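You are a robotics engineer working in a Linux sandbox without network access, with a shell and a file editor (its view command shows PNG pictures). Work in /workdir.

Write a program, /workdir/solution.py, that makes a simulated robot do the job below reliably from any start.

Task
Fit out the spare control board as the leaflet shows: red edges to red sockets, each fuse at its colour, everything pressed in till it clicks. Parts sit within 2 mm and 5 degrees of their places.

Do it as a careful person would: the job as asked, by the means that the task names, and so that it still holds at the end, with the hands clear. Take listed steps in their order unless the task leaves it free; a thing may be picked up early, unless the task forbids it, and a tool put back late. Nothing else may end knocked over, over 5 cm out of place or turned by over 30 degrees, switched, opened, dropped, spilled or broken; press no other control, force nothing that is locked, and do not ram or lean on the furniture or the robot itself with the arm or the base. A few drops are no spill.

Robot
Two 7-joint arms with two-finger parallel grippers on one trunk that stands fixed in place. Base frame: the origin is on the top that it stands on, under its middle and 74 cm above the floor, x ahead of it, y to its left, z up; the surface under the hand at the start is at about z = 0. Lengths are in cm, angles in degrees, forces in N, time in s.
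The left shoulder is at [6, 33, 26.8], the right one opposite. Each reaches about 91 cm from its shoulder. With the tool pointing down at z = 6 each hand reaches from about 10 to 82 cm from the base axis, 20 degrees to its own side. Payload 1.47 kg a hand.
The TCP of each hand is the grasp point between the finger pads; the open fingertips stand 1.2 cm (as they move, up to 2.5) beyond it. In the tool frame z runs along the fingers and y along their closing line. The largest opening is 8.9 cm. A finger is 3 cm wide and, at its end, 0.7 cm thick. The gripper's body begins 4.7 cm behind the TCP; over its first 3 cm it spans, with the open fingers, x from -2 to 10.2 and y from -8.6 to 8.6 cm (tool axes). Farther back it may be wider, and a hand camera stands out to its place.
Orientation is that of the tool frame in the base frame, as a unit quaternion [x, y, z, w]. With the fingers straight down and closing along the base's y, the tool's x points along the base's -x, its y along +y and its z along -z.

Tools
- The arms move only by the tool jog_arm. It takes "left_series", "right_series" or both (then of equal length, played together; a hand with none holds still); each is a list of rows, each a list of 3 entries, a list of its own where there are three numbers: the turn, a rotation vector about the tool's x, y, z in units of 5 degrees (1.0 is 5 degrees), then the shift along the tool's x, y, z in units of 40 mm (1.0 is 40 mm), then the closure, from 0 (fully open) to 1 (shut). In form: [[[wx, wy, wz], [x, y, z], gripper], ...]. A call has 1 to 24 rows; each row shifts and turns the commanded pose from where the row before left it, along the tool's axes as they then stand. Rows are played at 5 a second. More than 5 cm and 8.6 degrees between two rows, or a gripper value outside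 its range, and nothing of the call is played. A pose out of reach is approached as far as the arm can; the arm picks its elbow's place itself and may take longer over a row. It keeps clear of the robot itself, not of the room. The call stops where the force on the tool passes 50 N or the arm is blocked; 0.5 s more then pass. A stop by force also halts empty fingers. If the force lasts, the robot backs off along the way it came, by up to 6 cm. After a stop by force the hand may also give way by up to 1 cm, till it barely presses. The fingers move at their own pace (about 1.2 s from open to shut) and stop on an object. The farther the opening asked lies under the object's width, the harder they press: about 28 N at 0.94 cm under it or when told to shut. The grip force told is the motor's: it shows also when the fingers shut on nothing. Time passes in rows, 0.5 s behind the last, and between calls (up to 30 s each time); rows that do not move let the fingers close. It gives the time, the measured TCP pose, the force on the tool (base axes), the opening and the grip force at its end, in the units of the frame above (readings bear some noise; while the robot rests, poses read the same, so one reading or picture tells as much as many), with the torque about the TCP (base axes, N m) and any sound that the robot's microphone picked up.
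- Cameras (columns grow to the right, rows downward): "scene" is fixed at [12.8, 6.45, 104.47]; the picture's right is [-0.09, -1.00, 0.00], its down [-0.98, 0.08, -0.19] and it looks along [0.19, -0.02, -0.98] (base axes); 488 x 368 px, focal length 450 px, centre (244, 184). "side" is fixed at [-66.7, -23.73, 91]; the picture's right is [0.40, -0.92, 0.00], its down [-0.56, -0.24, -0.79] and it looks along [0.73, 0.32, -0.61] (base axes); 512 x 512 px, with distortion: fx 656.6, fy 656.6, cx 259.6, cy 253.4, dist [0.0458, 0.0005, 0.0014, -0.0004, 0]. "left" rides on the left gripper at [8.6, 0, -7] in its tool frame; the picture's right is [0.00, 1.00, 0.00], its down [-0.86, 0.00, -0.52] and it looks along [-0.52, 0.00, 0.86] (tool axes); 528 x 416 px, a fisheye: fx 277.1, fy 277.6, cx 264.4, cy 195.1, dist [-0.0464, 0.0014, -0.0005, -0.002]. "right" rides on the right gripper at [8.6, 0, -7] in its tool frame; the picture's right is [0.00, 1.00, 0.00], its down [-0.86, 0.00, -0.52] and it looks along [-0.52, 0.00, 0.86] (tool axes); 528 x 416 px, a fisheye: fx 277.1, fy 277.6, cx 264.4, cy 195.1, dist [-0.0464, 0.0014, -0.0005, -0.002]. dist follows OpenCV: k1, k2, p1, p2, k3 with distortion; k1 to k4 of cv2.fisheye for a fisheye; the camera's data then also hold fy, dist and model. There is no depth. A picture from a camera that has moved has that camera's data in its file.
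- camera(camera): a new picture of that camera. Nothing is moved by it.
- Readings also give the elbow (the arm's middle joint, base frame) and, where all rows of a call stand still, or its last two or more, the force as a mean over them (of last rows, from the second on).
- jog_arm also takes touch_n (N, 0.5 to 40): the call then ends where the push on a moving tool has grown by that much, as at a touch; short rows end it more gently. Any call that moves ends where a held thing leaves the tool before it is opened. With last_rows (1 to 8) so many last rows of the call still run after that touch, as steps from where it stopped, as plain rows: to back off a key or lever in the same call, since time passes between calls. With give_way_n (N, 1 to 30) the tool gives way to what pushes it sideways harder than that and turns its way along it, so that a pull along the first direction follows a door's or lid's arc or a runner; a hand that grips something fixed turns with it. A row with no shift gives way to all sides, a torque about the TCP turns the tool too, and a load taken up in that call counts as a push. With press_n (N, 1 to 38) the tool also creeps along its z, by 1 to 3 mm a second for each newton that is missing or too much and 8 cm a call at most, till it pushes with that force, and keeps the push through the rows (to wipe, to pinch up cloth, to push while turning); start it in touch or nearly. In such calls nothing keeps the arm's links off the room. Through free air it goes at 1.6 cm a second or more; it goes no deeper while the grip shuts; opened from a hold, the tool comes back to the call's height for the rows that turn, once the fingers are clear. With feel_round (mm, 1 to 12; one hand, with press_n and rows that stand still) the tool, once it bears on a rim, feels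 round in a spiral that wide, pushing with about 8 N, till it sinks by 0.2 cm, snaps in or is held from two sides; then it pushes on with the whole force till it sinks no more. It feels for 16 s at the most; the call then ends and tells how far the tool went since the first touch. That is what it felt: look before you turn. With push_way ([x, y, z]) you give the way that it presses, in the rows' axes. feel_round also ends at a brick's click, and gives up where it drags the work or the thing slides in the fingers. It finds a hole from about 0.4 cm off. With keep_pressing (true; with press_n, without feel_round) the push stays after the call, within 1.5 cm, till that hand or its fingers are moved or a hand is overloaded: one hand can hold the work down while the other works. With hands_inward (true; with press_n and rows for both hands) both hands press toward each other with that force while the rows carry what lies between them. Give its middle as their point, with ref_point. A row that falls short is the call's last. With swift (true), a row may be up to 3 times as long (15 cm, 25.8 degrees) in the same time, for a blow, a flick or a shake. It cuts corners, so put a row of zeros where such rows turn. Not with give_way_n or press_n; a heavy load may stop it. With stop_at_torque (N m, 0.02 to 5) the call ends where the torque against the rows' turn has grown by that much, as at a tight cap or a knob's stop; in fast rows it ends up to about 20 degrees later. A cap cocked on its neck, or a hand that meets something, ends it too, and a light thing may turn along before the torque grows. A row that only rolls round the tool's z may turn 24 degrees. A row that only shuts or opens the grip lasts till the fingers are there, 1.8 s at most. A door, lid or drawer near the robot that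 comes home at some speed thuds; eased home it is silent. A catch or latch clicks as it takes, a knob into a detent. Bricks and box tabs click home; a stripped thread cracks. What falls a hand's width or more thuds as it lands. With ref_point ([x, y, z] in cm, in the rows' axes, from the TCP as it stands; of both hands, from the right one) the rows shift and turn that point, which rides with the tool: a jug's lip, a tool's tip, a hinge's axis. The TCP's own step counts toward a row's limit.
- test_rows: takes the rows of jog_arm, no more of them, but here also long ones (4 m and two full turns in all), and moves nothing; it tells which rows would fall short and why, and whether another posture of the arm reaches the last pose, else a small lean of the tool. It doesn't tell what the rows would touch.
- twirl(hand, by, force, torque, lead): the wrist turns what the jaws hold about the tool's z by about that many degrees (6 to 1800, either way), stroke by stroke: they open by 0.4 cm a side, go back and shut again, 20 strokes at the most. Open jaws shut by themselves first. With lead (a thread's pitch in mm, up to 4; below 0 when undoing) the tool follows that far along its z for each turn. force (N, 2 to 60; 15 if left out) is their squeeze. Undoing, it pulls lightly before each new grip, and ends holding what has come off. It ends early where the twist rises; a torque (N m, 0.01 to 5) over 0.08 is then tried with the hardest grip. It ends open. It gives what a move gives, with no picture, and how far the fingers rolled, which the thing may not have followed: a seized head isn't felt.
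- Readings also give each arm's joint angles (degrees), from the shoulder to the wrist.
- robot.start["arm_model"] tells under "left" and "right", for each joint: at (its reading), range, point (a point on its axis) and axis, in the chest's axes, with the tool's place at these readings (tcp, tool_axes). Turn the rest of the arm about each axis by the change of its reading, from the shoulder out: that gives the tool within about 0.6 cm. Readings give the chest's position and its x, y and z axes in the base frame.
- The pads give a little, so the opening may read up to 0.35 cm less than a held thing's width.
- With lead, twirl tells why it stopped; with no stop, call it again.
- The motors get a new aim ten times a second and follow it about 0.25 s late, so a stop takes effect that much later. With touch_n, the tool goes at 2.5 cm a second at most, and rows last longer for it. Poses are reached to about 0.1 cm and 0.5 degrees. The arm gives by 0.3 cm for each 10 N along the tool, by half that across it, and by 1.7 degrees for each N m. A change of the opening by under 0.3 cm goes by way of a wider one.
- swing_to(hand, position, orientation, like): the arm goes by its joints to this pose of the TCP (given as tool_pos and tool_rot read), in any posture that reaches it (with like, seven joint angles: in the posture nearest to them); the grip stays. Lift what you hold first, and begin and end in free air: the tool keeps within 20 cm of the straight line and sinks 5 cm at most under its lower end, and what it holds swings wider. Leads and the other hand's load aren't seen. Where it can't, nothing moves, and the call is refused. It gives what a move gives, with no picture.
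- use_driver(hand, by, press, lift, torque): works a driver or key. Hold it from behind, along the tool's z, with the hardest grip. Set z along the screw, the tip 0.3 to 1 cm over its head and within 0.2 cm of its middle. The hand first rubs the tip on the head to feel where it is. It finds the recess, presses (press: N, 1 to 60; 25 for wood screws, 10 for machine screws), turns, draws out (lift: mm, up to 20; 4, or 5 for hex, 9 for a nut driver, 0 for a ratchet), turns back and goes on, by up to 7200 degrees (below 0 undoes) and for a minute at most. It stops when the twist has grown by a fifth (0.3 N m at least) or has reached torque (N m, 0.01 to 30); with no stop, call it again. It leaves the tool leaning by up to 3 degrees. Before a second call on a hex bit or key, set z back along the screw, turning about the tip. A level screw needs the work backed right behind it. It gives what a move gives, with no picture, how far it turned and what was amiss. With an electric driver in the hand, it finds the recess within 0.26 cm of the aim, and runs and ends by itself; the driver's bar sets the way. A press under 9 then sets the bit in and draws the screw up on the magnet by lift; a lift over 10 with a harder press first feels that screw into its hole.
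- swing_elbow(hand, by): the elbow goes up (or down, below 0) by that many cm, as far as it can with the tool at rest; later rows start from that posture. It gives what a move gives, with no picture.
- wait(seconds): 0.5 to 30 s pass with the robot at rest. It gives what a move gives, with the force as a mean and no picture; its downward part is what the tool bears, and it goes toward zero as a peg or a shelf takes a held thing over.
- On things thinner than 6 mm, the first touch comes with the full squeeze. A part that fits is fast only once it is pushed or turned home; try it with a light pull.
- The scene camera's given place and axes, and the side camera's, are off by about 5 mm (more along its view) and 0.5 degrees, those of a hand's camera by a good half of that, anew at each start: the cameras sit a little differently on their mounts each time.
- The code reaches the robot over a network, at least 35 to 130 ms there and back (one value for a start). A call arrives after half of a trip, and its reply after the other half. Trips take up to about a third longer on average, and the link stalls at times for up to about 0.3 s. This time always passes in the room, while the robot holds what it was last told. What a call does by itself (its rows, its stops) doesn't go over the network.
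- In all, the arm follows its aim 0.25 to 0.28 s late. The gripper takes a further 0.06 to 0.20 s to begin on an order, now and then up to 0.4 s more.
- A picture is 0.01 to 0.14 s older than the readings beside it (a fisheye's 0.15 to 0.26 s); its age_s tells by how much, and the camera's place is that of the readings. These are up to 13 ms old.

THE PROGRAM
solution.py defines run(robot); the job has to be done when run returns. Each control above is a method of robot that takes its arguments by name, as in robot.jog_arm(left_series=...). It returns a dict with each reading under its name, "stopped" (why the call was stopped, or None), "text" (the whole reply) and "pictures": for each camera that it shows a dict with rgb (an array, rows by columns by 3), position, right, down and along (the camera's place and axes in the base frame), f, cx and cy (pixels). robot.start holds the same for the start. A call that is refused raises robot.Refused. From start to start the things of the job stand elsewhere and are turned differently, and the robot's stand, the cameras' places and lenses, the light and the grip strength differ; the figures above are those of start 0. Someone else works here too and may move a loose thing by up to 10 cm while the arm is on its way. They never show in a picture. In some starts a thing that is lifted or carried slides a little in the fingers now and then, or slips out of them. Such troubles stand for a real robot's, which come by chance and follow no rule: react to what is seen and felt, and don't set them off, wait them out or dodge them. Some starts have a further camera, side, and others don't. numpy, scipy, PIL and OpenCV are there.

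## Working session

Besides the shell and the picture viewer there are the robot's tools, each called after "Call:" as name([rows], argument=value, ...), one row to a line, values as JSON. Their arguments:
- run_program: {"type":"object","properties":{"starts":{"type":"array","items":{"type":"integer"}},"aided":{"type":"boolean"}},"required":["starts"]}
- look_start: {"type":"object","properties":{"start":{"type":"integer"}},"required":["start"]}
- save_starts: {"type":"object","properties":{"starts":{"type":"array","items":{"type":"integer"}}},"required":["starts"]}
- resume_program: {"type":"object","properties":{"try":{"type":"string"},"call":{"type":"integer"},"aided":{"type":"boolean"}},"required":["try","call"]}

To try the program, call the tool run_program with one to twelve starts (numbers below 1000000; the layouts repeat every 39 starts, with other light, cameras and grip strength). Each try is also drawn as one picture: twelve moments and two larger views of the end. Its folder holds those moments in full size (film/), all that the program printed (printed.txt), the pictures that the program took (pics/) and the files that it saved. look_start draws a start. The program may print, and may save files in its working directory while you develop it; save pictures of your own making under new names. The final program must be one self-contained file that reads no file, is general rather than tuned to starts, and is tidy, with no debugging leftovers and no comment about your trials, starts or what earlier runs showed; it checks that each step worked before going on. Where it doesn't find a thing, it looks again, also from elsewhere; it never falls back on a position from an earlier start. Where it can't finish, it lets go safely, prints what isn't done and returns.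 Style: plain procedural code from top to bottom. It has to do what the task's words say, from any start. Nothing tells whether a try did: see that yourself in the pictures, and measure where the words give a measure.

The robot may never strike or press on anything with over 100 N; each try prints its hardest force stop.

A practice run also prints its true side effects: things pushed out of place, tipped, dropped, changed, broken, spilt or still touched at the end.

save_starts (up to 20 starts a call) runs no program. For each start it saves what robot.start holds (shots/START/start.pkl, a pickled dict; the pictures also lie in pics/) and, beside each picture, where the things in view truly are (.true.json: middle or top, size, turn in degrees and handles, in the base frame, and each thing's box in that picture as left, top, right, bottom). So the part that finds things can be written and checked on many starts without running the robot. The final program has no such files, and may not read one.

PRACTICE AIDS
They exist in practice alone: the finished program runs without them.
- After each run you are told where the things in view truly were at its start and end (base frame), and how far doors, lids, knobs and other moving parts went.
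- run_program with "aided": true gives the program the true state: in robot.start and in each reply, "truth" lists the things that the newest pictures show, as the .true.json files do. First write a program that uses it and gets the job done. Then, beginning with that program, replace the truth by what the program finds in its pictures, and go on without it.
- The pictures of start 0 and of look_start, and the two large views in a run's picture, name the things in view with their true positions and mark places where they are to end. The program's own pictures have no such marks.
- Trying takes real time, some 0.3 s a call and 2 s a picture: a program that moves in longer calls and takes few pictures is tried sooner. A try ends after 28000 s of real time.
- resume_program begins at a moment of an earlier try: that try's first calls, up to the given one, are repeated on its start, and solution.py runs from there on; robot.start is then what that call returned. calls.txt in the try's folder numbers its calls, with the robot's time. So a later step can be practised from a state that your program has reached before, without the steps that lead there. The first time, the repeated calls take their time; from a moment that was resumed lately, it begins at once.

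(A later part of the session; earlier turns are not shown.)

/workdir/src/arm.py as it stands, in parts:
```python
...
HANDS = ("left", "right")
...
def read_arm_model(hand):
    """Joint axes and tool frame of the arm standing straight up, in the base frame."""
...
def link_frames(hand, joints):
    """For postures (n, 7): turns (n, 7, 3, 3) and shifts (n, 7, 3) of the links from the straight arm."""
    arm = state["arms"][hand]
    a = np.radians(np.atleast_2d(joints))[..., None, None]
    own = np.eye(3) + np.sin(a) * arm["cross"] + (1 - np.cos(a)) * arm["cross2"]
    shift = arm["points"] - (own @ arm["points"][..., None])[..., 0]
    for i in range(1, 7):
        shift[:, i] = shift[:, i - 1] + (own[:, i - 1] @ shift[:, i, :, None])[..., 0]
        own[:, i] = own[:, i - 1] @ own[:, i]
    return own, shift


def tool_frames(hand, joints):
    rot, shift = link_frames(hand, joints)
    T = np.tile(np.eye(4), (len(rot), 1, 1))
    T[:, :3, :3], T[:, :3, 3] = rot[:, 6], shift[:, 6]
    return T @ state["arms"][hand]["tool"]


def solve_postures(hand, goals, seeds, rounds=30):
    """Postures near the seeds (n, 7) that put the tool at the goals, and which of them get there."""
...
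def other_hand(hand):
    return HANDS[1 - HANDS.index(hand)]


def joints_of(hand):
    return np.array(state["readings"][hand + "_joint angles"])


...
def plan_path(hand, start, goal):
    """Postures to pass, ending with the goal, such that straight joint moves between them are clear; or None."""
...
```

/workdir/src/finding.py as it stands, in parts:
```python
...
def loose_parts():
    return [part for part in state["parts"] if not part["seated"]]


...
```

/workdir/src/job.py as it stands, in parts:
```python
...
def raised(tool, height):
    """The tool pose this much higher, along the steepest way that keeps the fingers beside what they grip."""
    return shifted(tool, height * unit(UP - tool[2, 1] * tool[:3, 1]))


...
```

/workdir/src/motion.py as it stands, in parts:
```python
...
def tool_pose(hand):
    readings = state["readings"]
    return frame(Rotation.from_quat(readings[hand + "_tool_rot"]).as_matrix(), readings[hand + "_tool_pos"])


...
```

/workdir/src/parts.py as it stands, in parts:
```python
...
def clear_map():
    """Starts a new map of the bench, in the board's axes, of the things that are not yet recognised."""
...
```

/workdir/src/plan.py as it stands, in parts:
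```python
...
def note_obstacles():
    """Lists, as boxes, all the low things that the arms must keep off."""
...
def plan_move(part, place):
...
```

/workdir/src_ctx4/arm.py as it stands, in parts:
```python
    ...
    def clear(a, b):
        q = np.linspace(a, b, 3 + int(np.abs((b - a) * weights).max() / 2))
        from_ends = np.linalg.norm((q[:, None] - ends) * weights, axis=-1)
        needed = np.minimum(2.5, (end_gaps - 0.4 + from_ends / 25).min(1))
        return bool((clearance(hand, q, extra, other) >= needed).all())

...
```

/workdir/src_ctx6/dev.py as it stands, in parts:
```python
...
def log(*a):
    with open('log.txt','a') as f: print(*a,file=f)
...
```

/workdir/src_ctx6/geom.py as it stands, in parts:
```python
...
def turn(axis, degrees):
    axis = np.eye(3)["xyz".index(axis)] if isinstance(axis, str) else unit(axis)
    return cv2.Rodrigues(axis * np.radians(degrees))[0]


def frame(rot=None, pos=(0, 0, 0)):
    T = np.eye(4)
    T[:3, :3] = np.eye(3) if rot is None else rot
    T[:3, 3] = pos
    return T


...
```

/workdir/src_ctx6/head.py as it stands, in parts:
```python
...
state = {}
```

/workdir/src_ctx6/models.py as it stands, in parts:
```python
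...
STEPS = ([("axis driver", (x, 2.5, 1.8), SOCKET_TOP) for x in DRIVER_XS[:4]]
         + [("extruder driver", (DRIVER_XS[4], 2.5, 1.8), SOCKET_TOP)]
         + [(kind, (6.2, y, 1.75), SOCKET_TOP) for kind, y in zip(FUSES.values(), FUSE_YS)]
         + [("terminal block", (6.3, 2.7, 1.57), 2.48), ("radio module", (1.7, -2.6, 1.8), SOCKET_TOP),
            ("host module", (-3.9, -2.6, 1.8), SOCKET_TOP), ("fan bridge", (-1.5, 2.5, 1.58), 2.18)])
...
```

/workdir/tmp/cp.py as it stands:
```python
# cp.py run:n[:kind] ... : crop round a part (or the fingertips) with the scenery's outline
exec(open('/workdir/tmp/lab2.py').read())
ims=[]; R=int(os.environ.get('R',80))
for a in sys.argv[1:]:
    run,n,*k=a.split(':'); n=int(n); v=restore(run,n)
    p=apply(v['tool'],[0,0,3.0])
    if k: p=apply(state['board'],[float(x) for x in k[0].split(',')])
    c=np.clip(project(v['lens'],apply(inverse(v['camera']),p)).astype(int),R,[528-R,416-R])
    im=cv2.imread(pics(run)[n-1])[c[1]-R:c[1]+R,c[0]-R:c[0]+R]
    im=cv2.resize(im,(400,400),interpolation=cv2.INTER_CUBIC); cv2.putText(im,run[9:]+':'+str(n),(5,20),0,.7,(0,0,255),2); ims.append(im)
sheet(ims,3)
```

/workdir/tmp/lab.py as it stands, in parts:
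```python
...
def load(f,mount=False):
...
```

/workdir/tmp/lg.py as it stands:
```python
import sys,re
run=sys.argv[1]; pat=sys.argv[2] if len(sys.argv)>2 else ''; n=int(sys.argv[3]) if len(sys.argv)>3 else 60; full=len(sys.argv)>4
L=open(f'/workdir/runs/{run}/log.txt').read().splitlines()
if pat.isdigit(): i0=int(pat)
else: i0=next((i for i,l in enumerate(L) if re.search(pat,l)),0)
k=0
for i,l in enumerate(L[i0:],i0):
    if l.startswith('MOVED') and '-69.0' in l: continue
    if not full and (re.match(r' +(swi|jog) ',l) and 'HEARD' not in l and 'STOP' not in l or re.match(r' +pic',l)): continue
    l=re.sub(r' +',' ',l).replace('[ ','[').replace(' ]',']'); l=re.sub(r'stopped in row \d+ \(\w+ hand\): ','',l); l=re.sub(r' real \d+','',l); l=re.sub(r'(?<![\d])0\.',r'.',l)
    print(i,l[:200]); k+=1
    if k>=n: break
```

View /workdir/tmp/a.png

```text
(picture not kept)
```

```bash
cd /workdir; python tmp/lg.py 020_start7 233 22 f | cut -c1-170; echo; python tmp/lg.py 020_start7 540 28 f | cut -c1-170 | sed -n '1,8p;20,28p'; python tmp/lg.py 020_start0 341 8 f | cut -c1-150
```

```text
233  jog l t 304.7 [1.73 2.44 10.89] lean 14 gap .0 F [-.7, -.7, .0]
234  swi l t 306.5 [-22.16 -7.67 8.98] lean 28 gap .0 F [-.3, -.7, -.4] dq 1
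235  pic 48 left
236  swi l t 308.8 [-22.85 -8.64 8.97] lean 28 gap .0 F [.3, .6, -.5] dq 1
237  pic 49 left
238  refit extruder driver [-21.74 -8.65 1.02] up [. -. 1.] [err [-.01 .04 -.06] tilt 0] moved [.02 .01 -. -.03 .37 -.55] sh .90 fi .74 hue .94 lead .65 g 949 GOOD
239 PLAN extruder driver [-21.74 -8.65 1.02] up [. -. 1.] [err [-.01 .04 -.06] tilt 0] FIT right cost 2.95 grip 1,1 tip [-.99 . 2.2] lean 35 -> 35 to [2.7 2.5 1.8]
240  swi l t 313.8 [-39. -41.2 20.44] lean 0 gap .0 F [.7, -.1, -.7] dq 4
241 PLAN extruder driver [-21.74 -8.65 1.02] up [. -. 1.] [err [-.01 .04 -.06] tilt 0] FIT right cost 2.71 grip 1,1 tip [-.84 . 2.2] lean 36 -> 36 to [2.7 2.5 1.8]
242 PLAN extruder driver [-21.74 -8.65 1.02] up [. -. 1.] [err [-.01 .04 -.06] tilt 0] FIT right cost 2.97 grip 1,1 tip [-.99 . 2.2] lean 35 -> 35 to [2.7 2.5 1.8]
243 PLAN extruder driver [-21.74 -8.65 1.02] up [. -. 1.] [err [-.01 .04 -.06] tilt 0] FIT right cost 3.38 grip 1,1 tip [-.84 . 2.17] lean -35 -> -35 to [2.7 2.5 1.8]
244 PLAN extruder driver [-21.74 -8.65 1.02] up [. -. 1.] [err [-.01 .04 -.06] tilt 0] FIT right cost 3.25 grip 1,1 tip [-.84 . 2.19] lean 35 -> 35 to [2.7 2.5 1.8]
245 PLAN extruder driver [-21.74 -8.65 1.02] up [. -. 1.] [err [-.01 .04 -.06] tilt 0] FIT right cost 2.70 grip 1,1 tip [-.82 . 2.15] lean 35 -> 35 to [2.7 2.5 1.8]
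246 PLAN extruder driver [-21.74 -8.65 1.02] up [. -. 1.] [err [-.01 .04 -.06] tilt 0] FIT right cost 2.94 grip 1,1 tip [-.83 . 2.16] lean -35 -> -35 to [2.7 2.5 1.8]
247 PLAN extruder driver [-21.74 -8.65 1.02] up [. -. 1.] [err [-.01 .04 -.06] tilt 0] FIT right cost 2.93 grip 1,1 tip [-.81 . 2.14] lean -35 -> -35 to [2.7 2.5 1.8]
248 PLAN extruder driver [-21.74 -8.65 1.02] up [. -. 1.] [err [-.01 .04 -.06] tilt 0] FIT right cost 4.47 grip 1,1 tip [-.67 . 2.13] lean -35 -> -35 to [2.7 2.5 1.8]
249 PLAN extruder driver [-21.74 -8.65 1.02] up [. -. 1.] [err [-.01 .04 -.06] tilt 0] FIT right cost 2.80 grip 1,1 tip [-.84 . 2.16] lean 35 -> 35 to [2.7 2.5 1.8]
250 PLAN extruder driver [-21.74 -8.65 1.02] up [. -. 1.] [err [-.01 .04 -.06] tilt 0] FIT right cost 4.16 grip 1,1 tip [-.87 . 2.2] lean 36 -> 36 to [2.7 2.5 1.8]
251  swi r t 325.4 [13.1 23.33 21.39] lean 15 gap .0 F [-.1, -.6, .2] dq 2
252  swi r t 326.8 [-21.16 -8.31 9.67] lean 36 gap .0 F [-.6, .4, .3] dq 1
253  jog r t 328.8 [-21.25 -8.26 9.69] lean 36 gap 2.18 F [-.4, .2, .0]
254  jog r t 330.2 [-21.33 -8.27 8.18] lean 36 gap 2.18 F [.2, .8, -.1]

540 PLAN terminal block [17.72 -12.67 1.11] up [-.01 . 1.] [err [-.02 .06 .03] tilt 0] FIT right cost .56 grip 0,1 tip [.12 . 1.37] lean -6 -> -5 to [6.3 2.7 1.57]
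541  swi r t 708.9 [17.58 -12.28 9.34] lean 5 gap .0 F [-.6, .5, .1] dq 2
542  jog r t 710.1 [17.58 -12.28 9.33] lean 6 gap 2.1 F [.3, .2, .5]
543  jog r t 711.3 [17.69 -12.36 7.91] lean 5 gap 2.1 F [.0, -.3, -.3]
544  pic 93 right
545  refit terminal block [17.71 -12.68 1.11] up [-.01 . 1.] [err [-.03 .07 .03] tilt 0] moved [-.01 .01 -. .03 -.19 -.49] sh .89 fi .62 hue .95 lead .00 g 138 GOOD
546  jog r t 714.1 [17.64 -12.38 4.74] lean 6 gap 2.1 F [.8, .0, .0]
547  pic 94 right
559  swi r t 734.2 [13.52 -13.06 13.84] lean 28 gap .01 F [.6, -.4, .4] dq 2
560  pic 99 right
561  identify at [18.4 -18.2 .69] [5.7 . .8 4. . . . . 1.2] terminal block [18.52 -18.21 1.2] up [-.04 -.05 1.] [err [.04 -.05 .11] tilt 0] sh .89 fi .56 hue .95 lead .00
562  refit terminal block [18.49 -18.19 1.13] up [-. -.01 1.] [err [.06 -.02 .04] tilt 0] moved [.04 .08 -.07 2.8 -1.1 .43] sh .88 fi .50 hue .95 lead .00 g 408 GOOD
563 PLAN terminal block [18.49 -18.19 1.13] up [-. -.01 1.] [err [.06 -.02 .04] tilt 0] FIT right cost 1.63 grip 0,1 tip [-.79 . 1.88] lean -25 -> -25 to [6.3 2.7 1.57]
564 PLAN terminal block [18.49 -18.19 1.13] up [-. -.01 1.] [err [.06 -.02 .04] tilt 0] FIT right cost 1.76 grip 0,1 tip [-.78 . 1.86] lean -25 -> -25 to [6.3 2.7 1.57]
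565 PLAN terminal block [18.49 -18.19 1.13] up [-. -.01 1.] [err [.06 -.02 .04] tilt 0] FIT right cost 1.70 grip 0,1 tip [-.78 . 1.86] lean -25 -> -25 to [6.3 2.7 1.57]
566 PLAN terminal block [18.49 -18.19 1.13] up [-. -.01 1.] [err [.06 -.02 .04] tilt 0] FIT left cost 1.71 grip 0,1 tip [-.79 . 1.87] lean -25 -> -25 to [6.3 2.7 1.57]
567  swi r t 740.9 [55.45 18.19 27.32] lean 0 gap .01 F [-.6, .0, .0] dq 1
341  swi l t 447.3 [35.79 12.64 7.33] lean 0 gap .0 F [.9, .5, -.3] dq 1
342  pic 67 left
343  refit blue fuse [35.85 15.59 .24] up [. 1. .] [err [-.02 -.03 -.05] tilt 90] moved [-.03 . .01 -.4 .28 -.66] sh .92 fi .76 hue .95 lead .00 g 602
344 PLAN blue fuse [35.85 15.59 .24] up [. 1. .] [err [-.02 -.03 -.05] tilt 90] HAND left cost 5.68 grip 0,0 tip [. -.1 -.5] lean 0 | right cost 1.22 
345 PLAN blue fuse [35.85 15.59 .24] up [. 1. .] [err [-.02 -.03 -.05] tilt 90] HAND left cost 5.90 grip 0,0 tip [. -.09 -.52] lean 0 | right cost 1.1
346 PLAN blue fuse [35.85 15.59 .24] up [. 1. .] [err [-.02 -.03 -.05] tilt 90] HAND left cost 7.95 grip 0,0 tip [. .09 -.73] lean 5 | right cost 1.18
347  swi l t 452.1 [35.75 17.03 8.33] lean 5 gap .0 F [.5, -.3, .4] dq 1
348  jog l t 453.5 [35.75 17.02 8.3] lean 5 gap 2.68 F [-.7, -1.0, .4]
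```

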